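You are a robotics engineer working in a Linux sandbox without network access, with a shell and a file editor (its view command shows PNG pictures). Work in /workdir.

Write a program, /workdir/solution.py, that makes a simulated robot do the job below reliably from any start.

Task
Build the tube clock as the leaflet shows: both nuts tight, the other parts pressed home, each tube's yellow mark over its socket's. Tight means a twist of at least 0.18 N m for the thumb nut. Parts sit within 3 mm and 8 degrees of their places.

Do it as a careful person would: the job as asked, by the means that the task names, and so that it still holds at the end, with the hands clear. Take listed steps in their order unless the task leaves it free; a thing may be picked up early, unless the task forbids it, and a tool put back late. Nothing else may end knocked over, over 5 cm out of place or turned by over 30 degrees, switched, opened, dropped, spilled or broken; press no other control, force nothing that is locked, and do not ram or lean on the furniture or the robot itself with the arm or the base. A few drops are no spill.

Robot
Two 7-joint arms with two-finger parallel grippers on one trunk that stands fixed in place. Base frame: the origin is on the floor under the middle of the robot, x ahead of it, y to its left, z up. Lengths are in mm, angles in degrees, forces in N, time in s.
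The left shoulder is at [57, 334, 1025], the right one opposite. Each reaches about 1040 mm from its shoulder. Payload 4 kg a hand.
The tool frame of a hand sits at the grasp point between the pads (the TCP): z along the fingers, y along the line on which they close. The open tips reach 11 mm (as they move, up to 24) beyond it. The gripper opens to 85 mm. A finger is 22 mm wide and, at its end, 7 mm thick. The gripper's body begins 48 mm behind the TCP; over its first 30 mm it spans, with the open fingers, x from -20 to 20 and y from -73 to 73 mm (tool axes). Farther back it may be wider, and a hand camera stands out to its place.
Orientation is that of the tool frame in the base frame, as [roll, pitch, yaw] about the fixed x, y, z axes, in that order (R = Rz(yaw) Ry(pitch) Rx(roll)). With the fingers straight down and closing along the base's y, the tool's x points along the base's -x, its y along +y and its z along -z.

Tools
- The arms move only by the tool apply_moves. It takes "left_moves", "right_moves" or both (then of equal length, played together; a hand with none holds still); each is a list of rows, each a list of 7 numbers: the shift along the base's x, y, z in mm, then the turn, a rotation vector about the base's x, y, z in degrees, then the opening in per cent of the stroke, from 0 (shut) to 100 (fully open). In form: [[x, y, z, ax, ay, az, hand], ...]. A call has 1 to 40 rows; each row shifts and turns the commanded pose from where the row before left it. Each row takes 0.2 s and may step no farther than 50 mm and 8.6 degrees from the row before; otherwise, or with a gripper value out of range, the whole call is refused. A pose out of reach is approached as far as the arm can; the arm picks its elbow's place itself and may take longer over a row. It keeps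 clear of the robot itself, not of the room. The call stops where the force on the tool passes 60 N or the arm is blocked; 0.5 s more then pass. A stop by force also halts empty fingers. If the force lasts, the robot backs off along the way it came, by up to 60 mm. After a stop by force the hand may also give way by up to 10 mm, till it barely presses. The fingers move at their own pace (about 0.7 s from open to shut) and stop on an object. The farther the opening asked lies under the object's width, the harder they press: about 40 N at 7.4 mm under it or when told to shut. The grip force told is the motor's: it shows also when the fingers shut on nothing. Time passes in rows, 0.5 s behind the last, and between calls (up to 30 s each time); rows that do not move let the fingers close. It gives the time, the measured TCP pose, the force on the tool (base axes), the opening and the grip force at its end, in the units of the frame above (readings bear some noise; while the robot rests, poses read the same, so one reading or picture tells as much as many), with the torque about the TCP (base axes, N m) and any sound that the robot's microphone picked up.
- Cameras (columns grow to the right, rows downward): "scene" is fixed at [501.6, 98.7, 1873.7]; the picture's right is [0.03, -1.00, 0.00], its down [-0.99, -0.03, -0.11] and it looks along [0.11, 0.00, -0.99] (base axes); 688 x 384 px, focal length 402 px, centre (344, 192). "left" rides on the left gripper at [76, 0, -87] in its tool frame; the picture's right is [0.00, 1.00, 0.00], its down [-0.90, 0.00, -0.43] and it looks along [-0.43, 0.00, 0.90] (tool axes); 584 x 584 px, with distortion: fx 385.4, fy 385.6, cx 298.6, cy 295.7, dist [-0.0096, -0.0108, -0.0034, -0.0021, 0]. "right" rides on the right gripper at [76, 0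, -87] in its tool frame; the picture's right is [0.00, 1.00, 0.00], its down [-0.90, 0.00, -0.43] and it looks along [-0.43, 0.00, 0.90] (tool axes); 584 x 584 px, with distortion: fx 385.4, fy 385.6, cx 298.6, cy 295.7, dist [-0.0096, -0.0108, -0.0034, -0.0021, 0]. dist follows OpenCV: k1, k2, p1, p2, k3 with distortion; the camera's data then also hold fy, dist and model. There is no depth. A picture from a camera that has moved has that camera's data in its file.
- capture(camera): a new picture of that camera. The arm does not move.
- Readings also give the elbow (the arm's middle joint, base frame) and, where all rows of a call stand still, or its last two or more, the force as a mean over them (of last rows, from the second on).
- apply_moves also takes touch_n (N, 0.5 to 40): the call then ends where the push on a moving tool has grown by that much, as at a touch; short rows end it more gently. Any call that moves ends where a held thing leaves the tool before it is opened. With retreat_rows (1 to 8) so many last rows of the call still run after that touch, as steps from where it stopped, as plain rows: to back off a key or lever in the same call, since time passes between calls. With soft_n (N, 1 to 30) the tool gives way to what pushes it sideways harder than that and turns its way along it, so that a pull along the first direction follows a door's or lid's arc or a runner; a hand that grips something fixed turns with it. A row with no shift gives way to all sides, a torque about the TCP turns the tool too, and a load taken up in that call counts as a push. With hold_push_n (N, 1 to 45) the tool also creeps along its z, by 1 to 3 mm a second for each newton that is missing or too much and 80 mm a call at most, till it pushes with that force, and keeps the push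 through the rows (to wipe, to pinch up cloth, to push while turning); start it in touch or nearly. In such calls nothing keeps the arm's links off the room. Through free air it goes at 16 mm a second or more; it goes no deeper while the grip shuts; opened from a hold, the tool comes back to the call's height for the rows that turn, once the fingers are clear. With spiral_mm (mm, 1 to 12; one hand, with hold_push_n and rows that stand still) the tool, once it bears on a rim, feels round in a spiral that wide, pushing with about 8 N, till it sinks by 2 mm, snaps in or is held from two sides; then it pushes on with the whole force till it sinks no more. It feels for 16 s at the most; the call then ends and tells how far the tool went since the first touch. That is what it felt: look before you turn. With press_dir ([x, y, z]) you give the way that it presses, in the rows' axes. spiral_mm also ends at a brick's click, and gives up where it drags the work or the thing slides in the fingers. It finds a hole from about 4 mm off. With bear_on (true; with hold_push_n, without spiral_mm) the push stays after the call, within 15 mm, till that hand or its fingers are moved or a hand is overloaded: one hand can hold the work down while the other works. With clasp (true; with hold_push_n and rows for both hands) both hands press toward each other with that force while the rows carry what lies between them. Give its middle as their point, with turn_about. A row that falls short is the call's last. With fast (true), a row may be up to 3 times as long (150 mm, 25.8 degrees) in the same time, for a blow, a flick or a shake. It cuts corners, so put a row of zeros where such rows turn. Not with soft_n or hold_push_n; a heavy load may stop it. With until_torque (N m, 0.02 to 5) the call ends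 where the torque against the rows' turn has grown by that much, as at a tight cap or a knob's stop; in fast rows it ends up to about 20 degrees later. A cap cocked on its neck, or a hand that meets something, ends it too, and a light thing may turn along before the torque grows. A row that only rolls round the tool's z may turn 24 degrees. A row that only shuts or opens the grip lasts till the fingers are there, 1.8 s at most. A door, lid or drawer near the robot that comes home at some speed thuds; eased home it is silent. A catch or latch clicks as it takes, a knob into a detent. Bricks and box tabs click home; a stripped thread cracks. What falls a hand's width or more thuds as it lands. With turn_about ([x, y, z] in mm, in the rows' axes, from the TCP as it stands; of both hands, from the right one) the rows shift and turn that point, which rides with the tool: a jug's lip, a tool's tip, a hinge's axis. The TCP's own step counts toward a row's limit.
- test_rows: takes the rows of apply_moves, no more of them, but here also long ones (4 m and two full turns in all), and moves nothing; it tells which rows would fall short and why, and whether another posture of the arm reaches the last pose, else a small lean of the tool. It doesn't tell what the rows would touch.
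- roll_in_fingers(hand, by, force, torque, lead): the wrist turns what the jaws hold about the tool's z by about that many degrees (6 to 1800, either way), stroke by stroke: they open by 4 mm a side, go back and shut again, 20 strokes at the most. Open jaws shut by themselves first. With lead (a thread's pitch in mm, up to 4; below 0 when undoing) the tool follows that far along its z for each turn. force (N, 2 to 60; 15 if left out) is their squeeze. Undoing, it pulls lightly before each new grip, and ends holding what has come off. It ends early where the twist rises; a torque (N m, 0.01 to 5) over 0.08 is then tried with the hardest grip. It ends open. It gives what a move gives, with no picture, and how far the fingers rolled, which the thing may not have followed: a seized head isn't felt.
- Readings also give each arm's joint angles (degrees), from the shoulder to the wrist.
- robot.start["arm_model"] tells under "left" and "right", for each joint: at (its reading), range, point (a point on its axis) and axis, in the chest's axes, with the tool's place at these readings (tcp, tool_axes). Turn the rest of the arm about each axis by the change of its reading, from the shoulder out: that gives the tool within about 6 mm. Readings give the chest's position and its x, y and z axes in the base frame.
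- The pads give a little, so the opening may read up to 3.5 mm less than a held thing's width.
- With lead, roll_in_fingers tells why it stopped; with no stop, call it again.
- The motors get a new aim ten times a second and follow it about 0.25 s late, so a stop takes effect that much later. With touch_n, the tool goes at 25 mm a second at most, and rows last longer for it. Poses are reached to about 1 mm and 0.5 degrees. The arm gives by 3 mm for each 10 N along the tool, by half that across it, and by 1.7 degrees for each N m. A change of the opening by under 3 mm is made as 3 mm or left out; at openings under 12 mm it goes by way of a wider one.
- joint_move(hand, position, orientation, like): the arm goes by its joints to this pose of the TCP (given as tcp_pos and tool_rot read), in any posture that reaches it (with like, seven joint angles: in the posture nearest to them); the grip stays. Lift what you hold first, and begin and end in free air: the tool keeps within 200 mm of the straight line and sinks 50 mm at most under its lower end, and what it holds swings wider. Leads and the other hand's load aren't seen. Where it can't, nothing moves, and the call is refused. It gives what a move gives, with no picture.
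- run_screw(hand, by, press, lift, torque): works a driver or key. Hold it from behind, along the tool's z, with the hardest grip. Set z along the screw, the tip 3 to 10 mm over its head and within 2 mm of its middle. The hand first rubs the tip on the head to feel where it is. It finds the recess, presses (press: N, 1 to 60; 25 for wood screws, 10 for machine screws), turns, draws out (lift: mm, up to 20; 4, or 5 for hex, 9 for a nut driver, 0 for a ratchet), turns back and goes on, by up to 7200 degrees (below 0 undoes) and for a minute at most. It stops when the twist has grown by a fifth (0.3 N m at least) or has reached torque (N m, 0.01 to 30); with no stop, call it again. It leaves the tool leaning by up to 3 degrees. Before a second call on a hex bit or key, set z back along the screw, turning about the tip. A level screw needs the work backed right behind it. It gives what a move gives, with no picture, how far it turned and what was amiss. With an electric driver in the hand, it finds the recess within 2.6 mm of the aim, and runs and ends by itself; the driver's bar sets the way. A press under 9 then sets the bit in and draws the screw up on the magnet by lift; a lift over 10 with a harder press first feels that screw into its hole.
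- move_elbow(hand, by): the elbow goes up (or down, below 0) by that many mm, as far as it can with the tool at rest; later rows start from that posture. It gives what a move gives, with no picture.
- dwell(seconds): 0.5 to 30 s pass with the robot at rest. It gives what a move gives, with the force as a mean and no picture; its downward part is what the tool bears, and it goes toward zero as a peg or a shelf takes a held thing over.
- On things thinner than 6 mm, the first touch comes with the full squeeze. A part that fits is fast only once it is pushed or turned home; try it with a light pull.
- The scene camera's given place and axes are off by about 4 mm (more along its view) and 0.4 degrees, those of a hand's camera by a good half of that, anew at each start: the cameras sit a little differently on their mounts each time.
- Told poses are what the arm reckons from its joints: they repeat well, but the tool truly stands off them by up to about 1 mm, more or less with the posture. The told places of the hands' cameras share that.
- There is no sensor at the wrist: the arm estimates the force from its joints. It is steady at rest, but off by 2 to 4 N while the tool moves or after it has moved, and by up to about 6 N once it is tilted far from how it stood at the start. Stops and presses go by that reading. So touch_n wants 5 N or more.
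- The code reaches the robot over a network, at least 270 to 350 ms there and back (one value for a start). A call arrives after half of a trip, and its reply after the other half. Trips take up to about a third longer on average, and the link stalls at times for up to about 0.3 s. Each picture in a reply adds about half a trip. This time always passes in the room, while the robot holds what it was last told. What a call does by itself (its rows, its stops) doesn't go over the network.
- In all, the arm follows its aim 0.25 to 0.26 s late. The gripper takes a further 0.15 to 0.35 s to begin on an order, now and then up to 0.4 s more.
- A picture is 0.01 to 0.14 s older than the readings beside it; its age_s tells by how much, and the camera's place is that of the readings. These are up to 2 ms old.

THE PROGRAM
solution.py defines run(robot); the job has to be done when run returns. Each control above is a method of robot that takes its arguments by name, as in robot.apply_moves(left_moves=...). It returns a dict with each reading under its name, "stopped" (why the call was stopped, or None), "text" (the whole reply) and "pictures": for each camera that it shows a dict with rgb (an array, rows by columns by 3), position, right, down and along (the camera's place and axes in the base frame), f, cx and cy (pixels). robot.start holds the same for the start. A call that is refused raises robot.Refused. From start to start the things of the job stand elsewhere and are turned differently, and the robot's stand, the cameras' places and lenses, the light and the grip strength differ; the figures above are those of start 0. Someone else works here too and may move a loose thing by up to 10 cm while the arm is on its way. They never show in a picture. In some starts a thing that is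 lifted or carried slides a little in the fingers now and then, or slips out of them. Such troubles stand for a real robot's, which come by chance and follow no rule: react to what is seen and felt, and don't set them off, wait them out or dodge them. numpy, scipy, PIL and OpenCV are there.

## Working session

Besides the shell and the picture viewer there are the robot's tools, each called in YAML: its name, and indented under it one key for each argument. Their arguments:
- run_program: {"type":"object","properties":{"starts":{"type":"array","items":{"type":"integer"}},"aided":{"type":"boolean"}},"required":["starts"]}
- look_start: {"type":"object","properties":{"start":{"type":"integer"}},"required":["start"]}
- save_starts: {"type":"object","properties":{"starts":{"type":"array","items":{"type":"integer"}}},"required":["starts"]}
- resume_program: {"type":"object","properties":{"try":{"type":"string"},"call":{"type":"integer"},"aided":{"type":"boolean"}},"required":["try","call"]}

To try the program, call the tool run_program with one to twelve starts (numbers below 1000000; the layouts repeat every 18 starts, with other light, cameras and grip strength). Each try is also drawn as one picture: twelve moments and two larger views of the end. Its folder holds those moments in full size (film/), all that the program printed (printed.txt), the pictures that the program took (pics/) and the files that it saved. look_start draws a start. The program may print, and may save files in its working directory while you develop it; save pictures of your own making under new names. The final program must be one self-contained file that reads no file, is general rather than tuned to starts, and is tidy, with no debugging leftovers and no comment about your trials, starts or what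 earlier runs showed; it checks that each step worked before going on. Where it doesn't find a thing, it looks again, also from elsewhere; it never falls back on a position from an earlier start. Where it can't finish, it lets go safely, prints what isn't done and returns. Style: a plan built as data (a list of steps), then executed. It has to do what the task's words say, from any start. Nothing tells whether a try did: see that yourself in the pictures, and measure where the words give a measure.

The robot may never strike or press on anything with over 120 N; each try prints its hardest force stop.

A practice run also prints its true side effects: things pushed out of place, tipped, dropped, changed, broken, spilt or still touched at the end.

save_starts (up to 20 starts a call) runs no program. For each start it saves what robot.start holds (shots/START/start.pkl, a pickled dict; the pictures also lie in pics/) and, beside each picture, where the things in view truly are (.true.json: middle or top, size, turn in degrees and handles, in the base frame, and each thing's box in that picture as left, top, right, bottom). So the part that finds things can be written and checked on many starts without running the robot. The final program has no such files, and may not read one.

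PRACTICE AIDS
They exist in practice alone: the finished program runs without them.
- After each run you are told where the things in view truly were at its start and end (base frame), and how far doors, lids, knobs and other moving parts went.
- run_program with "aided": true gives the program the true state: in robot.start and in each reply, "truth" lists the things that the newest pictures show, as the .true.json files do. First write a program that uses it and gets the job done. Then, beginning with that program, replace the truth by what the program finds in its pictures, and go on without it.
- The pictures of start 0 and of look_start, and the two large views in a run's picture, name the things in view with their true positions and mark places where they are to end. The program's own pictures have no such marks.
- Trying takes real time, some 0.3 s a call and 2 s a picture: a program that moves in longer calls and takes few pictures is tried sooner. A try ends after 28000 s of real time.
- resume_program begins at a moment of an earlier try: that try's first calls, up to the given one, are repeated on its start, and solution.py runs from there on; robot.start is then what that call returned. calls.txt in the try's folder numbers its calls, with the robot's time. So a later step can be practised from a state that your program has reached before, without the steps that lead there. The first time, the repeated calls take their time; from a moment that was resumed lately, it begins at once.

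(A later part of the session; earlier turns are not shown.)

```bash
cd /workdir; cat dev/src/j_job.py
```

```text
# ---------------------------------------------------------------- doing the job

HOVER, DOWN, NUT_TORQUE, BASE_PLAY, ATTEMPTS = 45.0, [0, 0, -1], 0.27, 40.0, 9
SURVEY = {"right": (-60, -230, -400), "left": (70, 230, 390, 550)}


class Job:
    def __init__(self, robot):
        self.world, self.arms, self.fast = World(), [Arm(robot, "left"), Arm(robot, "right")], set()
        for arm, partner in zip(self.arms, self.arms[::-1]):
            arm.partner = partner

    # ------------------------------------------------------------ getting about

    def outline(self, arm):
        """Points on the hand and on what it holds."""
        points = [*hand_points(round(max(arm.opening, arm.width)))]
        if arm.part:
            low, high = arm.part.shape.corners.min(0), arm.part.shape.corners.max(0)
            points.append(put(arm.grasp, skin((low + high) / 2, (high - low) / 2, 15)))
        return np.vstack(points)

    def path(self, arm, goal):
        """Poses up, across and down to the goal, no higher than they must be; and whether they keep off the other hand."""
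        def apart(poses):
            return hands_apart(arm.partner.pose, arm.partner.width, np.array(poses), max(arm.opening, arm.width)).min()
        step, points, least = 28 if arm.part else ROW_MM, self.outline(arm), min(apart([arm.pose, goal]), 30) - 4
        room, poses = self.world.room() if self.world.base else None, None
        for level in np.arange(min(arm.pose[2, 3], goal[2, 3]), 1100, 15).tolist() + [1100]:
            start = arm.within_reach(raised(arm.pose, level))
            across = [arm.within_reach(T) for T in (start, *arm.wound(start, raised(goal, level), step))]
            if level == 1100 or room is None or room.headroom(np.array(across), points, 22).min() > 12:
                up = between(arm.pose, start, 20) if not small(gap(arm.pose, start), 1, 1) else []
                down = between(across[-1], goal, 20) if not small(gap(across[-1], goal), 0.1, 0.1) else []
                poses = up + across[0 if up else 1:] + (across[-1:] + down if down else [])
                if apart(poses) > least:
                    return poses, True
        return poses, False

    def travel(self, arm, goal):
        """Takes the hand to the goal; by way of its berth if its posture doesn't let it go straight."""
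        for _ in range(2):
            arrived = arm.follow(self.path(arm, goal)[0])
            self.check_hold(arm)
            if arrived:
                return
            if arm.stopped:
                raise Trouble(f"the {arm.name} arm was stopped on its way: {arm.stopped}")
            arm.go(arm.within_reach(raised(arm.pose, SWING_LEVEL)))
            arm.swing(arm.berth)
            if goal is arm.berth:
                return self.check_hold(arm)
        raise Trouble(f"the {arm.name} arm can't get there")

    def park(self, arm):
        if not arm.parked():
            self.travel(arm, arm.berth)
        if np.abs(arm.posture(arm.berth)[0] - arm.joints).max() > 130:
            arm.swing(arm.berth)

    def clear_over(self, arm, T):
        """The pose, raised until the hand is well clear of all things, and within reach."""
        lack = 8 - self.world.room().headroom(T[None], self.outline(arm), 8)[0]
        return arm.within_reach(shift(z=max(lack, 0)) @ T)

    def gripping(self, arm, width):
        return width - 4.5 < arm.width < width + 3

    def lose(self, kind, T, why):
        """Notes that a part has got away near this pose, to be looked for."""
        self.world.loose.append(Thing(kind, shift(z=MAT_Z - T[2, 3]) @ T, 0.0))
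        raise Trouble(why)

    def check_hold(self, arm):
        if arm.part and not self.gripping(arm, arm.held):
            kind, arm.part = arm.part.kind, None
            arm.stay(4)
            self.lose(kind, arm.measured @ arm.grasp, f"the {kind} isn't in the {arm.name} hand as it should be")

    # ------------------------------------------------------------ looking

    def survey(self):
        """Looks over the whole bench with both hands."""
        views, tool = [], downward(0, 10)
        for arm in self.arms[::-1]:
            self.park(arm.partner)
            self.park(arm)
            arm.opening, pictures = 0 if arm.part else STROKE, []
            for x, y in [(580, y) for y in SURVEY[arm.name][::-1]] + [(770, y) for y in SURVEY[arm.name]]:
                self.travel(arm, shift(*(x, y, 1060) - (tool @ MOUNT)[:3, 3]) @ tool)
                pictures.append(arm.picture())
            if arm.mount is MOUNT:
                arm.calibrate(pictures)
            views += [arm.view(picture) for picture in pictures]
        taken = collections.Counter(part.kind for part in (*self.world.seated, *(arm.part for arm in self.arms)) if part)
        self.world.take_stock(views, {kind: count - taken[kind] for kind, count in COUNTS.items()})

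    def seek(self, thing, radius=135):
        """Looks from above for a thing; tells whether it was found within the radius of its last place."""
        place, views = middle(thing.kind, thing.pose), []
        arm = min(self.arms, key=lambda arm: (arm.part is not None, -arm.side * place[1]))
        self.park(arm.partner)
        arm.opening = STROKE
        for aside in (-45, 45):
            tool = downward(0, 20)
            eye = (max(place[0] - 20, 500), place[1] + aside, 1010 + 50 * (thing.kind == "base"))
            self.travel(arm, self.clear_over(arm, shift(*eye - (tool @ MOUNT)[:3, 3]) @ tool))
            views.append(arm.look())
        thing.pose, thing.sureness = self.world.locate(thing, views, radius)
        return thing.sureness > 0.55

    def see_grasp(self, arm, *views):
        """Measures how the part lies between the fingers, from the hand's own picture and maybe one by the other hand."""
        for view in views[1:]:
            view.screens.append((hand_hull(arm.width), views[0].tool))
        T, sureness = held_pose(arm.part.kind, views[0].tool @ arm.grasp, views[0].tool, views)
        arm.grasp = inv(views[0].tool) @ T
        return sureness

    def see_base(self, arm, view):
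        """Measures where the base stands."""
        base, offsets = self.world.base, lattice(*[np.arange(-6, 6.1, 0.75)] * 2, [0])
        screens = [(arm.part.shape, view.tool @ arm.grasp)] if arm.part else []
        T = shift(*base.pose[:2, 3], MAT_Z) @ turn("z", heading(base.pose))
        T[:3, 3] += offsets[(edge_sweep(base.shape, T, view, offsets) - 0.01 * (offsets ** 2).sum(1)).argmax()]
        T, met = fit_edges(base.shape, T, [view], firmness([3, 3, 0.1, 0.02, 0.02, 1]), (6, 4, 3, 2, 2), 1.0, screens)
        if met < 0.35:
            base.sureness = 0.0
            raise Trouble("the base isn't where it was")
        base.pose = T
        return met

    def post_watch(self, arm, step, T, tools):
        """Brings the other hand to where it sees the step's part at T; tells whether there is such a place."""
        watcher, world = arm.partner, self.world
        watcher.opening = STROKE
        base = world.assembly(step), world.base.pose
        for place in vantages(watcher, step.kind, T, tools, arm.held, base, world.room())[:6]:
            poses, clear = self.path(watcher, place)
            if clear:
                watcher.follow(poses)
                return small(gap(watcher.measured, place), 30, 10)
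        return False

    def views_of_seat(self, arm, step, T, watched):
        """The hand's picture of the step's part at T, and the watching hand's, which is set right by the base's edges."""
        base, views = self.world.base, [arm.look()]
        self.see_base(arm, views[0])
        hand = hand_hull(arm.width), arm.pose
        if watched and not arm.partner.parked():
            view = arm.partner.look()
            seen, met = fit_edges(base.shape, base.pose, [view], firmness([1.5] * 3 + [0.25] * 3), (7, 5, 3, 2, 2), 1.0,
                                  [hand, (SHAPES[step.kind], T)][:1 + bool(arm.part)])
            view.T = base.pose @ inv(seen) @ view.T
            for shape, pose in (hand, (self.world.assembly(step), base.pose)):
                view.screen(shape, pose, middle(step.kind, T))
            views += [view] if met > 0.3 else []
        return views

    # ------------------------------------------------------------ picking up

    def fetch(self, route):
        """Picks up a loose part of the route's kind; gives the arm that holds it."""
        world = self.world
        things = world.strays(route.kind) or [thing for thing in world.loose if thing.kind == route.kind]
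        ways = [(route.pick(thing.pose, world.room(thing)), thing) for thing in things]
        if not ways:
            raise Trouble(f"no {route.kind} is to be seen")
        pick, thing = min(ways, key=lambda way: min(way[0].cost, 99) + 20 * max(0.8 - way[1].sureness, 0))
        views = []
        for _ in range(7):
            if not pick.arm:
                pick, views = self.free(thing, route), []
            arm, width, last = pick.arm, route.holds.widths[pick.hold], pick
            self.park(arm.partner)
            arm.opening = min(width + 45, STROKE)
            aside = shift(*-40 * pick.tool[:3, 0] * (1, 1, 0) + 50 * UP) if not views else np.eye(4)
            self.travel(arm, self.clear_over(arm, aside @ shift(z=HOVER) @ pick.tool))
            views.append(arm.look())
            thing.pose, thing.sureness = world.locate(thing, views[-3:], 8)
            if thing.sureness < 0.55:
                world.bench.misled.append((thing.kind, middle(thing.kind, thing.pose)))
                thing.sureness = 0.0
                raise Trouble(f"the {route.kind} isn't where it was")
            pick = route.pick(thing.pose, world.room(thing), last.tool)
            if len(views) > 1 and pick.arm is arm and small(gap(last.tool, pick.tool), 15, 20):
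                return self.take(pick, thing, route.holds)
        raise Trouble(f"the {route.kind} can't be made out")

    def free(self, thing, route):
        """Looks closely at a part that seems hemmed in and pushes it into the open if it is; gives the way to pick it."""
        for _ in range(3):
            if not self.seek(thing):
                thing.sureness = 0.0
                raise Trouble(f"the {thing.kind} isn't where it was")
            room = self.world.room(thing)
            pick = route.pick(thing.pose, room)
            if pick.arm:
                return pick
            arm, start, end = shove(route, thing.pose, room, self.world.bench)
            self.park(arm.partner)
            arm.opening = 0
            self.travel(arm, self.clear_over(arm, shift(z=25) @ start))
            self.reach_down(arm, start, thing)
            arm.go(end, 5, touch_n=10)
            thing.pose = shift(*(arm.pose - start)[:2, 3]) @ thing.pose
            arm.go(shift(*4 * unit(start[:3, 3] - end[:3, 3])) @ arm.pose, 4)
            arm.go(self.clear_over(arm, shift(z=HOVER) @ arm.pose), 10)
        raise Trouble(f"the {thing.kind} can't be freed")

    def reach_down(self, arm, tool, thing):
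        """Lowers the fingers gently to the pose. If they meet something, it is noted for the next try."""
        if arm.go(tool, 5, touch_n=8):
            return
        if small(gap(arm.measured, tool), 3, 3):
            arm.go(shift(z=1.2) @ arm.pose, 2)
        elif not arm.go(tool, 3, touch_n=8) and not small(gap(arm.measured, tool), 3, 3):
            tips = Shape([box(8, about(side * (arm.width / 2 + 3.5), 2.5), (-1, 1), "black") for side in (-1, 1)])
            self.world.bumps.append((tips, arm.measured @ shift(z=tip_depth(arm.width))))
            arm.go(shift(z=30) @ arm.pose, 15)
            thing.sureness = 0.0
            raise Trouble(f"something is in the way of the fingers at the {thing.kind}")

    def take(self, pick, thing, holds):
        arm, world, stray = pick.arm, self.world, thing in self.world.strays(thing.kind)
        arm.opening = min(holds.widths[pick.hold] + pick.gape, STROKE)
        arm.go(self.clear_over(arm, shift(z=25) @ pick.tool), 15)
        self.reach_down(arm, pick.tool, thing)
        if thing.kind == "nut" and world.on_stud(thing):
            self.unscrew(arm)
        arm.grip(0)
        world.loose.remove(thing)
        if thing.kind == "plate":
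            supports = world.bench.footprint([(thing.shape, thing.pose)], 0)
            world.clutter[supports] = np.maximum(world.clutter[supports], thing.pose[2, 3])
        arm.part, arm.held, arm.flaw = thing, holds.widths[pick.hold], holds.flaws[pick.hold]
        deeper = min(gap(arm.measured, pick.tool)[:3] @ pick.tool[:3, 2], 3)
        arm.grasp, start = shift(z=deeper) @ inv(pick.tool) @ thing.pose, arm.pose
        if not self.gripping(arm, arm.held):
            self.let_go(arm, pick.gape)
            self.lose(thing.kind, thing.pose, f"the fingers missed the {thing.kind}")
        if not arm.go(arm.within_reach(shift(z=30) @ start), 8, **{"touch_n": 7} if stray else {}) and self.gripping(arm, arm.held):
            arm.go(start, 3)
            self.let_go(arm, pick.gape)
            world.loose.append(thing)
            raise Trouble(f"the {thing.kind} doesn't come away")
        self.check_hold(arm)
        self.see_grasp(arm, arm.look())
        return arm

    def let_go(self, arm, gape):
        """Opens the fingers a little and lifts them off the part."""
        arm.part = None
        arm.grip(max(arm.held + gape, arm.width + 4))
        arm.go(self.clear_over(arm, shift(z=25) @ arm.pose), 8)

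    # ------------------------------------------------------------ changing the hold

    def hand_over(self, giver, route, hold):
        """Passes the part to the other hand, unless it turns out to lie otherwise than thought; gives the arm that has it."""
        taker, part, planned = giver.partner, giver.part, giver.grasp
        tool, width = route.holds.tools[hold], route.holds.widths[hold]
        place = meeting(giver, part.kind, (inv(planned), tool), (giver.held, width), self.world.room())
        self.park(taker)
        self.travel(giver, place @ inv(planned))
        taker.opening = width + 40
        self.travel(taker, place @ tool @ shift(z=-110))
        taker.go(place @ tool @ shift(z=-50), 20)
        views = giver.look(), taker.look()
        self.check_hold(giver)
        self.see_grasp(giver, *views)
        goal = giver.pose @ giver.grasp @ tool
        fits = np.isfinite(route.passing(inv(giver.grasp), giver.held, [hold], 0.0)[0])
        if not fits or not small(gap(place @ tool, goal), 25, 35):
            taker.go(taker.pose @ shift(z=-60), 20)
            return giver
        taker.opening = width + GAPE
        taker.go(goal @ shift(z=-30), 10)
        taker.go(goal, 5, touch_n=8)
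        if small(gap(taker.measured, goal), 2.5, 3):
            taker.grip(0)
        if taker.opening or not self.gripping(taker, width):
            taker.grip(width + GAPE)
            taker.go(taker.pose @ shift(z=-110), 15)
            self.check_hold(giver)
            raise Trouble(f"the hands can't pass the {part.kind}")
        taker.part, taker.held, taker.flaw, taker.grasp = part, width, route.holds.flaws[hold], inv(tool)
        giver.part = None
        giver.grip(giver.held + GAPE)
        giver.go(giver.pose @ shift(z=-55), 12)
        self.check_hold(taker)
        self.see_grasp(taker, taker.look(), giver.look())
        giver.go(giver.pose @ shift(z=-30), 15)
        self.park(giver)
        return taker

    def free_spot(self, arm, way, route):
        """Where on the mat the held part can be laid in this attitude, and be taken again by the arm that needs it."""
        world, part = self.world, arm.part
        room, grid = world.room(), world.bench.grid[::12, ::12].reshape(-1, 2)
        free = ndimage.distance_transform_edt(np.abs(room.maps["all"] - MAT_Z) < 2, CELL)[::12, ::12].ravel()
        way = shift(*-middle(part.kind, way)[:2]) @ way
        far = np.linalg.norm(grid - (arm.pose[:2, 3] + (580, arm.side * 150)) / 2, axis=1) / 200 + np.maximum(60 - free, 0) / 8
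        if route:
            above = np.array([shift(*place, MAT_Z + 20) @ downward() for place in grid])
            strains = {other: np.minimum(other.strain(above, 2), 6) for other in self.arms}
            far += strains[arm] + np.min([strains[other] + min(route.upright[other], 20) for other in self.arms], 0)
        spots = best(np.where(free > min(part.shape.radius, 40) + 10, far, np.inf), 30)
        poses = np.array([shift(*grid[k], MAT_Z) @ turn("z", yaw) @ way for k in spots for yaw in ALL_ROUND]).reshape(-1, 4, 4)
        tools = shift(z=2) @ poses @ inv(arm.grasp)
        cost = np.repeat(far[spots], len(ALL_ROUND)) + np.abs(arm.posture(tools)[0][:, 6] - arm.joints[6]) / 900
        cost += reach_cost(arm, room, tools, np.full(len(poses), arm.held), GAPE, 60)
        some = best(cost, 8)
        if not len(some):
            raise Trouble(f"there is no place to lay the {part.kind} down")
        return poses[min(some, key=lambda k: cost[k] + (min(route.pick(poses[k], room).cost, 99) if route else 0))]

    def lay_down(self, arm, way, route=None):
        """Lays the held part on the mat in this attitude, or the plate back on its supports; gives the thing."""
        part = arm.part
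        spot = part.pose if part.kind == "plate" else self.free_spot(arm, way, route)
        self.park(arm.partner)
        self.travel(arm, shift(z=15) @ spot @ inv(arm.grasp))
        self.see_grasp(arm, arm.look())
        arm.go(shift(z=6) @ spot @ inv(arm.grasp), 6, touch_n=8)
        arm.go(shift(z=-4) @ spot @ inv(arm.grasp), 1.5, touch_n=5)
        self.check_hold(arm)
        part.pose = spot
        self.world.loose.append(part)
        self.let_go(arm, RELEASE + 3)
        return part

    # ------------------------------------------------------------ seating

    def height(self, arm, step):
        """How far the held part is above its seat."""
        return (inv(self.world.seat(step)) @ arm.measured @ arm.grasp)[2, 3]

    def enter(self, arm, step, spin):
        """Brings the part by sight into the mouth of its seat; tells whether the other hand is watching."""
        def part(height, twist=0):
            return self.world.seat(step) @ shift(z=step.entry + height) @ spin @ turn("z", twist)

        def tool(height, twist=0):
            return part(height, twist) @ inv(arm.grasp)
        planned, stops = tool(0), [10, 4]
        self.park(arm.partner)
        self.travel(arm, self.clear_over(arm, tool(20)))
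        watched = self.post_watch(arm, step, part(6), [tool(6), tool(-step.entry), arm.pose])
        for twist in (0, 6, -6) if step.kind == "tube" else (0, 0, 0):
            for stop in stops + [4, 4]:
                views = self.views_of_seat(arm, step, arm.pose @ arm.grasp, watched)
                self.check_hold(arm)
                self.see_grasp(arm, *views)
                if not small(gap(planned, tool(0)), 14, 12):
                    raise Trouble(f"the {step.kind} has shifted in the fingers")
                if small(gap(arm.pose, tool(4, twist)), 2, 1.5):
                    break
                arm.go(tool(stop, twist), 6, touch_n=10)
                self.check_hold(arm)
            over, arm.snapped, stops = tool(2, twist), False, [4]
            arm.follow(between(arm.pose, over, 1.5) + between(over, tool(-step.entry - 4, twist), 1), touch_n=7)
            print("touch", gap(self.world.seat(step) @ spin, arm.measured @ arm.grasp).round(1))
            if self.height(arm, step) > step.catch + 2 and not arm.snapped:
                arm.stay(2, hold_push_n=10, press_dir=DOWN, spiral_mm=2)
                print("spiral", gap(self.world.seat(step) @ spin, arm.measured @ arm.grasp).round(1))
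            self.check_hold(arm)
            if self.height(arm, step) < step.catch + min((step.entry - step.catch) / 2, 3.5) or arm.snapped:
                return watched
            arm.go(shift(z=step.entry + 14 - self.height(arm, step)) @ arm.pose, 3)
        raise Trouble(f"the {step.kind} doesn't go in")

    def press(self, arm, step):
        """Pushes the held part until it snaps home; tells whether it did."""
        if not arm.snapped:
            arm.stay(4, hold_push_n=32, press_dir=DOWN)
            print("pushed", self.height(arm, step).round(1))
        return arm.snapped

    def press_on_top(self, arm, step):
        """Pushes a part home on its top with the shut fingers; tells whether it snapped or was down already."""
        world, arm.opening, arm.snapped = self.world, 0, False
        corners = SHAPES[step.kind].corners
        top = put(world.seat(step), (0, 0, corners[:, 2].max() + tip_depth(0)))
        tools = np.array([shift(*top) @ downward(yaw, lean) for yaw in ALL_ROUND for lean in (0, 7, -7, 14, -14)])
        cost = reach_cost(arm, world.room(step=step), tools, np.zeros(len(tools)), 0, 20)
        tool = tools[(cost + np.linalg.norm(tools[:, :3, :3] - arm.pose[:3, :3], axis=(1, 2))).argmin()]
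        self.travel(arm, shift(z=step.entry + 6) @ tool)
        felt = not arm.go(shift(z=-4) @ tool, 1, touch_n=7)
        if felt:
            arm.stay(4, hold_push_n=38, press_dir=DOWN)
        down = felt and arm.measured[2, 3] < tool[2, 3] + 0.5
        arm.go(shift(z=25) @ arm.pose, 8)
        arm.grip(40)
        return arm.snapped or down

    def lay(self, arm, step):
        """Beds the plate on its posts, and draws the base nearer by it if a nut would be out of reach."""
        arm.stay(3, hold_push_n=8, press_dir=DOWN)
        if self.height(arm, step) > 2:
            arm.go(shift(z=step.entry + 10) @ arm.pose, 3)
            raise Trouble("the plate doesn't lie on its posts")
        base = self.world.base
        limit, arm.pose = base.pose[0, 3] - BASE_PLAY, shift(z=-2) @ arm.pose
        for wanted in (12, 17, 17):
            nuts = np.array([self.world.seat(step) @ shift(z=35) @ downward() for step in PLAN if step.fit == "screw"])
            spare = np.max([arm.posture(nuts)[1] for arm in self.arms], 0).min()
            if spare > wanted or base.pose[0, 3] < limit + 4:
                break
            self.park(arm.partner)
            start = arm.measured
            arm.go(shift(-min(24 - spare, base.pose[0, 3] - limit), 0, start[2, 3] - arm.pose[2, 3]) @ arm.pose, 2)
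            base.pose[:2, 3] += (arm.measured - start)[:2, 3]
        arm.go(arm.measured, 2)
        return True

    def roll(self, arm, **how):
        """Turns a nut on its stud for a while, with open fingers set well down round it; gives the degrees turned."""
        if arm.width > NUT_WIDTH + 4:
            level = MAT_Z + PLATE_TOP + 5 + tip_depth(NUT_WIDTH)
            arm.opening = arm.width
            arm.go(shift(z=level - arm.pose[2, 3]) @ arm.pose, 2, touch_n=10)
        turned = arm.command("roll_in_fingers", force=20, **how)["fingers rolled"]
        print("rolled", turned, (arm.pose[2, 3] - tip_depth(NUT_WIDTH) - MAT_Z - PLATE_TOP).round(1))
        return turned

    def unscrew(self, arm):
        """Turns a nut off its stud."""
        self.park(arm.partner)
        arm.command("roll_in_fingers", by=-90, force=45)
        for _ in range(5):
            self.roll(arm, by=-1800, lead=-1.0)
            if arm.stopped:
                return

    def screw(self, arm, step):
        """Runs the nut down its stud, then tightens it; tells whether it got tight, and not before it was down."""
        self.park(arm.partner)
        turned = 0
        for _ in range(7):
            turned += self.roll(arm, by=1800, lead=1.0, torque=NUT_TORQUE)
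            if arm.stopped:
                slipped = re.search(r"at about ([\d.]+) N m", arm.stopped)
                if "torque asked for" in arm.stopped or slipped and float(slipped[1]) > 0.8 * NUT_TORQUE:
                    return turned > 1200
                if not slipped:
                    break
        return False

    def sits(self, arm, step, watched):
        """Whether the pictures show the step's part in its place, and a tube with its mark to the front."""
        world, spin = self.world, self.world.seated[step]
        views = self.views_of_seat(arm, step, world.seat(step) @ spin, watched)
        T, screens = world.seat(step) @ spin, [(world.assembly(step), world.base.pose)]
        seen, _ = fit_edges(SHAPES[step.kind], T, views, firmness([1, 1, 1.5, 1, 1, 1]), (5, 4, 3, 2, 2), 0.7, screens)
        sureness = merit(step.kind, seen, views, 0.3, screens)
        print("confirm", gap(T, seen).round(1), round(sureness, 2), *([gap(T, spun(seen, views)[0])[5].round(), spun(seen, views)[1].round()] if step.kind == "tube" else []), step in self.fast)
        if step.kind == "tube":
            marked, area = spun(seen, views)
            if area < 6 or not small(gap(T, marked), 3, 30):
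                return False
        return sureness > (0.1 if step in self.fast else 0.5 if step.kind == "nut" else 0.25) and small(gap(T, seen), 3, 8)

    def confirm(self, arm, step, watched=None):
        """Checks that the step's part sits: from where the hands are, then from other sides. If not, it counts as loose."""
        if watched is not None and self.sits(arm, step, watched):
            return
        for arm in (arm, arm.partner):
            self.park(arm.partner)
            if self.post_watch(arm.partner, step, self.world.seat(step), [arm.partner.pose]) and self.sits(arm, step, False):
                return
        self.unseat(step, f"the {step.kind} isn't in its place")

    def unseat(self, step, why):
        T = self.world.seat(step) @ self.world.seated.pop(step)
        self.fast.discard(step)
        self.world.rebuild()
        self.world.loose.append(Thing(step.kind, T, 0.0))
        raise Trouble(why)

    def bring(self, step):
        """Gets a part of the step's kind into a hold from which it can be seated; gives the arm and the part's turn."""
        def planned():
            return Route(self.arms, step.kind, self.world.seat(step), self.world.room(*self.world.strays(step.kind), step=step), laid)
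        laid = 0
        route = planned()
        for _ in range(8):
            arm = next((arm for arm in self.arms if arm.part), None) or self.fetch(route)
            move, detail = route.next_move(arm, inv(arm.grasp), arm.held, arm.flaw)
            if move == "seat":
                return arm, detail
            if move == "pass":
                self.hand_over(arm, route, detail)
            else:
                laid += 1
                route = planned()
                self.seek(self.lay_down(arm, detail, route))
        raise Trouble(f"no hold was found in which to seat the {step.kind}")

    def install(self, step):
        """Seats a part of the step's kind, makes it fast and checks it."""
        world = self.world
        arm, watched = min(self.arms, key=lambda arm: -arm.side * world.seat(step)[1, 3]), None
        if step not in world.seated:
            arm, spin = self.bring(step)
            watched = self.enter(arm, step, spin)
            if getattr(self, step.fit)(arm, step):
                self.fast.add(step)
            world.seated[step] = spin
            world.rebuild()
            self.let_go(arm, RELEASE)
        self.confirm(arm, step, watched)
        if step not in self.fast:
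            self.park(arm.partner)
            if step.fit != "press" or not self.press_on_top(arm, step):
                self.unseat(step, f"the {step.kind} isn't fast")
            self.fast.add(step)
            self.confirm(arm, step)
        self.park(arm.partner)

    def recover(self, step):
        """Takes the empty hands out of the way and finds again what has got away."""
        for arm in (arm for arm in self.arms if not arm.part):
            arm.go(self.clear_over(arm, shift(z=10) @ arm.pose), 10)
            arm.opening = STROKE
        for arm in sorted(self.arms, key=lambda arm: -tilt(arm.pose)):
            if not arm.part:
                self.park(arm)
        world = self.world
        lost = [thing for thing in (world.base, *world.loose) if not thing.sureness]
        at_hand = step in world.seated or any(thing and thing.kind == step.kind for thing in (*world.loose, *(arm.part for arm in self.arms)))
        if not at_hand or not all(self.seek(thing) for thing in lost):
            self.survey()

    def carry_out(self, step):
        """Does a step of the plan, trying again after each trouble."""
        troubled = False
        for _ in range(ATTEMPTS):
            try:
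                if not self.world.base:
                    self.survey()
                elif troubled:
                    self.recover(step)
                return self.install(step)
            except Trouble as trouble:
                print(f"{step.name}: {trouble}")
                troubled = True
        raise Trouble(f"the {step.name} couldn't be fitted")

    def finish(self):
        """Lays down what a hand still holds and takes both hands clear."""
        for arm in 2 * sorted(self.arms, key=lambda arm: arm.part is not None):
            with contextlib.suppress(Trouble):
                if arm.part:
                    self.lay_down(arm, anyhow(arm))
                self.park(arm)
```

```bash
cd /workdir; cat dev/src/0_head.py dev/src/a_geo.py dev/src/e_kit.py dev/src/f_arm.py dev/src/h_steps.py dev/src/i_world.py
```

```text
import collections
import contextlib
import copy
import functools
import itertools
import re

import cv2
import numpy as np
from scipy import ndimage
from scipy.spatial import ConvexHull
from scipy.spatial.transform import Rotation

# ---------------------------------------------------------------- poses

UP = np.array([0.0, 0.0, 1.0])


def unit(v):
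    v = np.asarray(v, float)
    return v / (np.linalg.norm(v, axis=-1, keepdims=True) + 1e-12)


def frame(R=None, p=(0, 0, 0)):
    T = np.eye(4)
    if R is not None:
        T[:3, :3] = R
    T[:3, 3] = p
    return T


def shift(x=0.0, y=0.0, z=0.0):
    return frame(None, (x, y, z))


def turn(axis, degrees):
    if isinstance(axis, str):
        axis = np.eye(3)["xyz".index(axis)]
    return frame(cv2.Rodrigues(unit(axis) * np.radians(degrees))[0])


def raised(T, level):
    return shift(z=max(level - T[2, 3], 0)) @ T


def inv(T):
    return frame(T[:3, :3].T, -T[:3, :3].T @ T[:3, 3])


def put(T, points):
    return np.asarray(points, float) @ T[:3, :3].T + T[:3, 3]


def rotvec(R):
    return Rotation.from_matrix(R[:3, :3]).as_rotvec(degrees=True)


def nudged(T, step):
    """T shifted by step[:3] (mm) and turned about its own origin by step[3:] (degrees)."""
    R = cv2.Rodrigues(np.radians(np.asarray(step[3:], float)))[0]
    return frame(R @ T[:3, :3], T[:3, 3] + step[:3])


def gap(A, B):
    """The step that takes pose A to pose B."""
    return np.r_[B[:3, 3] - A[:3, 3], rotvec(B[:3, :3] @ A[:3, :3].T)]


def small(step, mm, degrees):
    return np.linalg.norm(step[:3]) < mm and np.linalg.norm(step[3:]) < degrees


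def angle(a, b):
    return float(np.degrees(np.arccos(np.clip(unit(a) @ unit(b), -1, 1))))


def heading(T):
    return float(np.degrees(np.arctan2(T[1, 0], T[0, 0])))


def axes_zy(z, y):
    """The rotation whose z axis is z and whose y axis lies nearest to y."""
    z = unit(z)
    x = unit(np.cross(y, z))
    return np.array([x, np.cross(z, x), z]).T


def lattice(*axes):
    return np.array(list(itertools.product(*axes)), float)
# ---------------------------------------------------------------- the kit
# Every part has z up and its front towards -y as it sits in the finished clock, with z = 0 at its foot.

MAT_Z, MAT_THICKNESS, BENCH = 762.0, 12.0, np.array([[430.0, 940.0], [-620.0, 700.0]])
BOARD_Z, SOCKET_Z, SOCKET_Y, REAR_Y, PLATE_SUPPORT, RACK_HOLES = 30.0, 40.2, -31.0, 26.0, 12.0, 9.0
TUBE_XS, LAMP_XS = (-102.5, -73.5, -14.5, 14.5, 73.5, 102.5), (-44.0, 44.0)
PLATE_TOP, NUT_WIDTH = 62.3, 25.6
BASE_HALF, POST_XS, SHAFT_XS = (128.0, 58.0), (-108.0, 108.0), (-31.0, 31.0)
MODULES = {"driver": (-63.0, 17, 12, "green"), "timer": (0.0, 14, 14, "navy"), "power": (63.0, 16, 10, "red")}


def about(middle, half):
    return middle - half, middle + half


def socket_shape(x, half, radius):
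    middles = lattice(about(x, half - radius), about(SOCKET_Y, half - radius), (BOARD_Z + radius, SOCKET_Z - 0.05 - radius))
    return Solid((middles[:, None] + radius * unit(lattice(*[(-1, 0, 1)] * 3))).reshape(-1, 3), "white")


def base_shape():
    solids = [box(*BASE_HALF, (0, 28.4), "brown", False), box(122.1, 52.8, (28.4, BOARD_Z), "black", False)]
    rim = (SOCKET_Z - 0.05, SOCKET_Z)
    for x in TUBE_XS:
        solids += [socket_shape(x, 11.45, 2.4), box(about(x, 5.75), about(SOCKET_Y, 3.3), rim, "hole")]
    for x in LAMP_XS:
        solids += [socket_shape(x, 7, 1.7), lathe([(3.2, z) for z in rim], "hole", (x, SOCKET_Y))]
    for x in POST_XS:
        solids += [lathe([(6, BOARD_Z), (6, 58.3)], "brass", (x, REAR_Y), 6, phase=30),
                   lathe([(3, 58.3), (3, 74), (2, 75)], "silver", (x, REAR_Y), 16)]
    for x in SHAFT_XS:
        solids += [box(about(x, 6.2), about(REAR_Y, 6.2), (BOARD_Z, 42), "green"),
                   lathe([(4.5, 42), (4.5, 64)], "silver", (x, REAR_Y), 16),
                   lathe([(2.9, 64), (2.9, 74.2), (2.2, 74.9)], "silver", (x, REAR_Y), 16)]
    for x, length, width, colour in MODULES.values():
        solids.append(box(about(x, length + 2), about(REAR_Y, width + 2), (BOARD_Z, BOARD_Z + 0.05), colour))
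        for y in about(REAR_Y, width - 3.5):
            solids += [box(about(x, length - 2), about(y, 2.4), (BOARD_Z + 0.1, 32.2), "black"),
                       box(about(x, length - 4), about(y, 0.7), (32.2, 38.2), "brass", False)]
    return Shape(solids)


def module_shape(name, *fittings):
    _, length, width, colour = MODULES[name]
    solids = [box(length, width, (8.5, 10), colour), *fittings]
    for y in about(0, width - 3.5):
        solids += [box(length - 1.05, about(y, 3.5), (0, 8.5), "black"),
                   box(length - 3.9, about(y, 1.05), (-0.05, 0), "black")]
    return Shape(solids)


def tube_shape():
    peg = [(sx * (5.5 - cut), sy * (3 - cut), z) for sx in (-1, 1) for sy in (-1, 1)
           for cut, z in ((1.1, 0), (0, 1.8), (0, 8))]
    return Shape([Solid(peg, "black"), lathe([(10.1, 8), (10.1, 19)], "black"),
                  box(3, (-10.6, -9), (10.5, 16.5), "yellow"),
                  *(lathe([(7.9, z - 0.3), (7.9, z + 0.3)], "mica") for z in (21, 57)),
                  lathe([(8.2, 19), (8.2, 58)], "smoke", edges=False),
                  lathe([(9, 19), (9, 59), (6.5, 65), (1, 70)], "clear", sides=16, edges=False)])


def plate_shape():
    holes = [lathe([(radius, 4), (radius, 4.03)], "black", (x, 0)) for xs, radius in ((POST_XS, 3.5), (SHAFT_XS, 5.15))
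             for x in xs]
    return Shape([box(122, 24, (0, 4), "brass"), *holes])


SHAPES = {
    "driver": module_shape("driver", box((-14.4, 3.7), 3.5, (10, 12.2), "black"), box((9.5, 14.5), 6, (10, 15.3), "white")),
    "timer": module_shape("timer", lathe([(7.5, 10), (7.5, 13.8)], "silver", (-4, 0)),
                          box((7, 11), 4, (10, 12), "black")),
    "power": module_shape("power", box((-12.5, -1.7), 5.4, (10, 16), "yellow"),
                          lathe([(4.9, 10), (4.9, 21.1), (4.3, 21.7)], "black", (8, 0))),
    "plate": plate_shape(),
    "nut": Shape([lathe([(7, 0), (7, 5)], "mirror"), lathe([(12.8, 5), (12.8, 15)], "mirror"),
                  lathe([(3.15, -0.05), (3.15, 0)], "hole"), lathe([(3.15, 15), (3.15, 15.05)], "hole")]),
    "knob": Shape([lathe([(11, 0), (9.95, 15.5), (8.5, 17)], "black"), lathe([(7.6, 17), (7.6, 17.2)], "yellow"),
                   lathe([(3, -0.05), (3, 0)], "black")]),
    "lamp": Shape([lathe([(2.2, 0), (3, 1.2), (3, 8)], "black", sides=16), lathe([(5.7, 8), (5.7, 22)], "black"),
                   lathe([(5.5, 22), (5.5, 49.7), (4.5, 51.6), (3, 53.8)], "orange")]),
    "tube": tube_shape(),
    "rack": Shape([box(95.8, 15.3, (0, 13), "black")]),
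}
LOOKS = {kind: Looks(shape) for kind, shape in SHAPES.items()}
BASE = base_shape()
MARK = Shape([solid for solid in SHAPES["tube"].solids if solid.colour == "yellow"])
PLATE_HOLES = Shape(SHAPES["plate"].solids[1:])
BARE_TUBE = Shape([solid for solid in SHAPES["tube"].solids[1:] if solid.colour != "yellow"])

# ---------------------------------------------------------------- the arms

UPPER_ARM, FOREARM, WRIST_TO_TCP = 420.8, 314.3, 309.5
SWIVEL, SWIVEL_RANGE, EASY_JOINTS = np.radians(35), np.radians((-35, 70)), np.array([180, 180, 180, 180, 120, 180, 180])
ROW_MM, ROW_DEGREES, ROWS_A_CALL, SWING_LEVEL = 45.0, 8.0, 40, 1000.0


class Trouble(Exception):
    """A step didn't go as it should."""


def signed_angle(a, b, axis):
    return np.degrees(np.arctan2((np.cross(a, b) * axis).sum(-1), (a * b).sum(-1)))


def between(A, B, step=ROW_MM, winding=0):
    """Poses from A (left out) to B: the tool's z swings the short way, and its roll makes so many more turns."""
    axis = np.cross(A[:3, 2], B[:3, 2])
    axis = axis if np.linalg.norm(axis) > 1e-6 else A[:3, 0]
    swing = angle(A[:3, 2], B[:3, 2])
    roll = signed_angle((turn(axis, swing) @ A)[:3, 0], B[:3, 0], B[:3, 2]) + 360 * winding
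    way = B[:3, 3] - A[:3, 3]
    n = int(np.ceil(max(1, np.linalg.norm(way) / step, np.hypot(swing, roll) / ROW_DEGREES)))
    return [frame((turn(axis, s * swing) @ A @ turn("z", s * roll))[:3, :3], A[:3, 3] + s * way)
            for s in np.arange(1, n + 1) / n]


class Arm:
    """One arm with its gripper and camera. Its poses are in the frame that both arms share."""

    def __init__(self, robot, name):
        self.robot, self.name, self.side = robot, name, 1 if name == "left" else -1
        self.model = {key: np.array(value) for key, value in robot.start["arm_model"][name].items()}
        self.chest = np.array(robot.start["chest position"])
        self.shoulder = self.chest + self.model["point"][0] * (1, 1, 0)
        self.limits = np.clip(self.model["range"].T, -EASY_JOINTS, EASY_JOINTS).T
        self.berth = shift(420, self.side * 480, 1060) @ downward()
        self.mount, self.cast, self.opening, self.partner = MOUNT, np.ones(3), STROKE, None
        self.part, self.grasp, self.held, self.flaw, self.snapped = None, None, 0.0, 0.0, False
        self.read(robot.start)
        self.pose = self.measured

    def read(self, reply):
        def value(key):
            return np.array(reply[f"{self.name}_{key}"], float)
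        self.measured = frame(Rotation.from_euler("xyz", value("tool_rot"), degrees=True).as_matrix(), value("tcp_pos"))
        self.width, self.joints = float(value("width")), value("joint angles")
        self.stopped, self.text = reply["stopped"], reply["text"]
        self.snapped |= any("snap" in line for line in self.text.splitlines() if line.startswith("heard"))

    def call(self, control, **arguments):
        try:
            reply = getattr(self.robot, control)(**arguments)
        except self.robot.Refused as refusal:
            raise Trouble(f"the {self.name} arm refused a move: {refusal}") from refusal
        self.read(reply)
        self.partner.read(reply)
        return reply

    def parked(self):
        return small(gap(self.pose, self.berth), 20, 20)

    def pose_at(self, joints):
        """The tool's pose at these joint angles."""
        T = shift(*self.chest)
        for point, axis, by in zip(self.model["point"], self.model["axis"], joints - self.model["at"]):
            T = T @ shift(*point) @ turn(axis, by) @ shift(*-point)
        return T @ frame(self.model["tool_axes"].T, self.model["tcp"])

    def skeleton(self, poses, straightest=False):
        """The elbow's and the wrist's places, with the elbow as it usually is or where it leaves the wrist least bent."""
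        wrist = poses[..., :3, 3] - WRIST_TO_TCP * poses[..., :3, 2]
        span = np.linalg.norm(wrist - self.shoulder, axis=-1, keepdims=True)
        ahead = (wrist - self.shoulder) / span
        foot = (UPPER_ARM ** 2 - FOREARM ** 2 + span ** 2) / (2 * span)
        up = unit(UP - ahead[..., 2:] * ahead)
        out, swivel = self.side * np.cross(up, ahead), SWIVEL
        if straightest:
            swivel = np.clip(np.arctan2(*(-(poses[..., :3, 2] * way).sum(-1, keepdims=True) for way in (out, up))), *SWIVEL_RANGE)
        radius = np.sqrt(np.maximum(UPPER_ARM ** 2 - foot ** 2, 1))
        return self.shoulder + foot * ahead + radius * (np.cos(swivel) * up + np.sin(swivel) * out), wrist

    def posture(self, poses):
        """The joint angles for these poses, and the reach (mm) that is left."""
        elbow, wrist = self.skeleton(poses)
        links = [UP, unit(elbow - self.shoulder), unit(wrist - elbow), poses[..., :3, 2]]
        hinges = [np.array([0, 1.0, 0])] + [unit(np.cross(a, b)) for a, b in zip(links, links[1:])]
        hinges.append(-poses[..., :3, 1])
        joints = []
        for k, link in enumerate(links):
            joints.append(signed_angle(hinges[k], hinges[k + 1], link) * (self.side if k else -self.side))
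            if k < 3:
                joints.append(signed_angle(link, links[k + 1], hinges[k + 1]))
        return np.stack(joints, -1), UPPER_ARM + FOREARM - np.linalg.norm(wrist - self.shoulder, axis=-1)

    def strain(self, poses, caution=1):
        """How awkward these poses are for the arm: 0 at ease, inf if out of reach."""
        (joints, spare), (elbow, wrist) = self.posture(poses), self.skeleton(poses, True)
        bend = np.degrees(np.arccos(np.clip((unit(wrist - elbow) * poses[..., :3, 2]).sum(-1), -1, 1)))
        room = np.minimum(joints - self.limits[:, 0], self.limits[:, 1] - joints)
        least = np.minimum(np.minimum(room[..., :6].min(-1), bend - 8), spare)
        strain = np.maximum(1 - least / (30 * caution), 0) + 2 * np.maximum(1 - room[..., 6] / (30 * caution), 0)
        return np.where(least < 4, np.inf, strain + 2 * np.maximum(7 - least, 0))

    def within_reach(self, T):
        """The pose, drawn towards the shoulder if it lies too far out."""
        way = self.shoulder - put(T, (0, 0, -WRIST_TO_TCP))
        return shift(*unit(way) * max(np.linalg.norm(way) + 7 - UPPER_ARM - FOREARM, 0)) @ T

    def wound(self, A, B, step=ROW_MM):
        """The poses from A to B, rolling the way that keeps the last joint off its stops."""
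        def worst(poses):
            rolls = np.unwrap(self.posture(np.array([A, *poses]))[0][:, 6], period=360)
            return np.abs(rolls - 360 * np.round((rolls[0] - self.joints[6]) / 360))[-1]
        return min((between(A, B, step, winding) for winding in (0, -1, 1)), key=worst)

    def rows(self, poses):
        return [[*map(float, gap(A, B)), self.opening / STROKE * 100] for A, B in zip([self.pose, *poses], poses)]

    def follow(self, poses, **options):
        """Moves through the poses; tells whether the tool got to the last one."""
        for first in range(0, len(poses), ROWS_A_CALL):
            some = poses[first:first + ROWS_A_CALL]
            self.call("apply_moves", **{self.name + "_moves": self.rows(some)}, **options)
            arrived = not self.stopped and "out of reach" not in self.text and small(gap(self.measured, some[-1]), 15, 10)
            self.pose = some[-1] if arrived else self.measured
            if not arrived:
                return False
        return True

    def go(self, goal, step=ROW_MM, **options):
        return self.follow(between(self.pose, goal, step), **options)

    def stay(self, rows=1, **options):
        self.follow([self.pose] * rows, **options)
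        if options:
            self.pose = self.measured

    def grip(self, opening):
        self.opening = float(np.clip(opening, 0, STROKE))
        self.stay()

    def command(self, control, **arguments):
        reply = self.call(control, hand=self.name, **arguments)
        self.pose = self.measured
        return reply

    def swing(self, goal):
        """Goes by the joints to the goal, in the arm's usual posture; in stages if it can't be done at once."""
        def move(T, like):
            self.command("joint_move", position=T[:3, 3].tolist(), like=like.tolist(),
                         orientation=Rotation.from_matrix(T[:3, :3]).as_euler("xyz", degrees=True).tolist())
        usual = self.posture(goal)[0]
        try:
            move(goal, usual)
        except Trouble:
            for joints in np.linspace(self.joints, usual, 9)[1:-1]:
                with contextlib.suppress(Trouble):
                    move(self.within_reach(raised(self.pose_at(joints), SWING_LEVEL)), joints)
            move(goal, usual)

    def picture(self):
        return self.robot.capture(camera=self.name)["pictures"][self.name]

    def calibrate(self, pictures):
        """Finds the camera's seat on the hand and its colour cast from pictures of the bench."""
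        self.mount = find_mount(pictures, self.width)
        slacks = (0.7, 0.17, 0.2), (0.5, 0.1, 0.12), (0.35, 0.08, 0.1)
        self.cast = np.median([colour_gain(self.view(picture).bench, np.ones(3), slacks) for picture in pictures], 0)

    def view(self, picture):
        view = View(picture)
        view.tool = view.told @ inv(MOUNT)
        view.T = view.tool @ self.mount
        view.free = ~view.covered(hand_shape(self.width), view.tool)
        floor = view.on_level(lattice(*[np.arange(4, n, 8) for n in view.size[::-1]])[:, ::-1], MAT_Z)
        bench = view.free[4::8, 4::8].ravel() & (np.abs(floor[:, :2] - (750, 0)) < (280, 650)).all(1)
        view.bench = view.smooth[4::8, 4::8].reshape(-1, 3)[bench]
        view.colours = colour_bins(view.smooth * colour_gain(view.bench, self.cast))
        view.colours[[0, -1]] = view.colours[:, [0, -1]] = -1
        view.bins = np.where(view.free, view.colours, -1)
        return view

    def look(self):
        view = self.view(self.picture())
        self.pose = view.tool
        return view
# ---------------------------------------------------------------- the plan

# fit: how the part is fixed; place: where its foot ends, in the base's frame;
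# entry: how far above that it meets the base if it is off centre; catch: how far above that if it is not.
Step = collections.namedtuple("Step", "name kind fit place entry catch")
PLAN = [*(Step(f"{kind} module", kind, "press", (MODULES[kind][0], REAR_Y, 32.2), 6.0, 1.8) for kind in MODULES),
        Step("cover plate", "plate", "lay", (0.0, REAR_Y, 58.3), 16.7, 0.0),
        *(Step(f"thumb nut {n}", "nut", "screw", (x, REAR_Y, PLATE_TOP), 12.7, 6.0) for n, x in enumerate(POST_XS, 1)),
        *(Step(f"knob {n}", "knob", "press", (x, REAR_Y, 64.2), 10.7, 2.5) for n, x in enumerate(SHAFT_XS, 1)),
        *(Step(f"lamp {n}", "lamp", "press", (x, SOCKET_Y, 32.2), 8.0, 2.0) for n, x in enumerate(LAMP_XS, 1)),
        *(Step(f"tube {n}", "tube", "press", (x, SOCKET_Y, 32.2), 8.0, 2.0) for n, x in enumerate(TUBE_XS, 1))]

# ---------------------------------------------------------------- what is known of the bench

class Thing:
    def __init__(self, kind, pose, sureness=1.0):
        self.kind, self.pose, self.sureness = kind, pose, sureness

    @property
    def shape(self):
        return SHAPES[self.kind]


class World:
    """Where the base, the seated parts and the loose things are."""

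    def __init__(self):
        self.bench, self.base, self.clutter = None, None, None
        self.loose, self.seated, self.bumps = [], {}, []
        self.rebuild()

    def assembly(self, but=None):
        """The shape of the base with the parts that sit in it, leaving out that of one step."""
        return Shape(BASE.solids + [solid.moved(shift(*step.place) @ spin, step.fit == "press")
                                    for step, spin in self.seated.items() if step != but for solid in SHAPES[step.kind].solids])

    def rebuild(self):
        SHAPES["base"] = self.assembly()
        LOOKS["base"] = Looks(SHAPES["base"])

    def things(self, *but):
        return [(thing.shape, thing.pose) for thing in (self.base, *self.loose) if thing not in but]

    def seat(self, step):
        return self.base.pose @ shift(*step.place)

    def strays(self, kind):
        """The loose things of this kind that lie on the base."""
        return [thing for thing in self.loose if thing.kind == kind
                and (np.abs(put(inv(self.base.pose), middle(kind, thing.pose))[:2]) < BASE_HALF).all()]

    def on_stud(self, thing):
        places = [self.seat(step)[:3, 3] for step in PLAN if step.fit == "screw"]
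        return any(np.linalg.norm((thing.pose[:3, 3] - place) / (4, 4, 14)) < 1 for place in places)

    def room(self, *but, step=None):
        """The free space, leaving out some loose things, and what a step's part is to cover."""
        known = self.bench.with_things(self.bench.ground, self.things(*but) + self.bumps)
        if step:
            seat = self.seat(step)
            known = np.minimum(known, np.where(self.bench.footprint([(SHAPES[step.kind], seat)], 0), seat[2, 3], np.inf))
        return Room(known, self.clutter)

    def rest(self, kind):
        """The heights that a thing of this kind may lie on."""
        if kind in ("base", "rack", "plate"):
            return self.bench.ground + (PLATE_SUPPORT if kind == "plate" else 0)
        under = [(thing.shape, shift(z=-RACK_HOLES * (kind == "lamp" and thing.kind == "rack")) @ thing.pose)
                 for thing in (self.base, *self.loose) if thing.kind in ("base", "plate", "rack")]
        return ndimage.grey_opening(self.bench.with_things(self.bench.ground, under), 8)

    def rested(self, kind, T, views):
        """The pose drawn onto the ground, if the thing lies flat on level ground."""
        shape = SHAPES[kind]
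        under = self.rest(kind)[self.bench.cells(put(T, shape.centre + 0.7 * (shape.hull - shape.centre)))]
        axis = T[:3, 2] * (1, 1, 0) if kind == "tube" else UP * np.sign(T[2, 2])
        slant = 20 if kind in ROUND else -1 if kind in MODULES and T[2, 2] < 0 else 7
        if np.ptp(under) > 1 or angle(T[:3, 2], axis) > slant or abs(put(T, shape.hull)[:, 2].min() - under[0]) > 4:
            return T
        level = turn(np.cross(T[:3, 2], axis), angle(T[:3, 2], axis))
        flat = shift(*middle(kind, T)) @ level @ shift(*-middle(kind, T)) @ T
        flat[2, 3] += under[0] - put(flat, shape.corners)[:, 2].min()
        spin = np.outer(*[np.r_[0, 0, 0, flat[:3, 2]]] * 2)
        prior = np.linalg.inv(np.diag([9, 9, 0.1, 0.1, 0.1, 16]) + 25 * spin)
        return fit_edges(shape, flat, views, prior, (5, 4, 3, 2, 2), 1.0)[0]

    def take_stock(self, views, wanted):
        """Finds the base and so many loose things of each kind in pictures of the whole bench."""
        bench = self.bench = self.bench or Bench(views)
        near, self.loose = bench.footprint([(Shape([bench.mat]), np.eye(4))], 130) & bench.on_table, []
        for kind, count in wanted.items():
            occupied, bulky = bench.occupied(views), SHAPES[kind].radius > 50
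            where = near & ndimage.binary_dilation(occupied, iterations=3)
            if not bulky:
                deep = ndimage.distance_transform_edt(ndimage.binary_closing(occupied), CELL) > 21
                where = near & (ndimage.distance_transform_edt(~deep, CELL) > 10)
            leads = bench.search(kind, views, where, self.rest(kind), count)[:count] if count else []
            if kind == "base" and not (leads and leads[0][1] > 0.5):
                raise Trouble("the clock's base isn't in view")
            found = [Thing(kind, T, sureness) for T, sureness in leads if sureness > 0.45]
            if kind == "base":
                self.base = found[0]
            else:
                self.loose += found
            for thing in found:
                thing.pose = self.facing(kind, thing.pose)
                explain(views, thing.shape, thing.pose)
                if kind in ("base", "plate") or kind == "knob" and thing.sureness > 0.7:
                    near &= ~bench.footprint([(thing.shape, thing.pose)], 2)
        self.clutter = bench.clutter(views, self.things())

    def locate(self, thing, views, radius):
        """Looks for a loose thing within the radius of where it was; tells how sure the find is."""
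        kind, views = thing.kind, [copy.copy(view) for view in views]
        for view in views:
            view.bins = view.bins.copy()
        for shape, T in self.things(thing):
            explain(views, shape, T)
        T = settle(kind, thing.pose, views, 2.5, 8)
        fits = [(T, merit(kind, T, views) - self.bench.oddness(kind, T, self.rest(kind)) + 0.03)]
        where = self.bench.around(middle(kind, thing.pose), radius)
        fits += self.bench.candidates(kind, views, where, self.rest(kind), 1 if radius < 20 else 6)
        others = [middle(kind, other.pose) for other in self.loose if other.kind == kind and other is not thing]
        fits = [fit for fit in fits if all(np.linalg.norm(middle(kind, fit[0]) - p) > 14 for p in others)] or fits
        T = self.rested(kind, max(fits, key=lambda fit: fit[1])[0], views)
        T = spun(T, views)[0] if kind == "tube" else T
        return self.facing(kind, T), merit(kind, T, views[-1:])

    def facing(self, kind, T):
        """The pose; for the plate, whose ends are alike, the one that is nearer to its pose in the clock."""
        return T @ turn("z", 180 * (kind == "plate" and T[:3, 0] @ self.base.pose[:3, 0] < 0))
```

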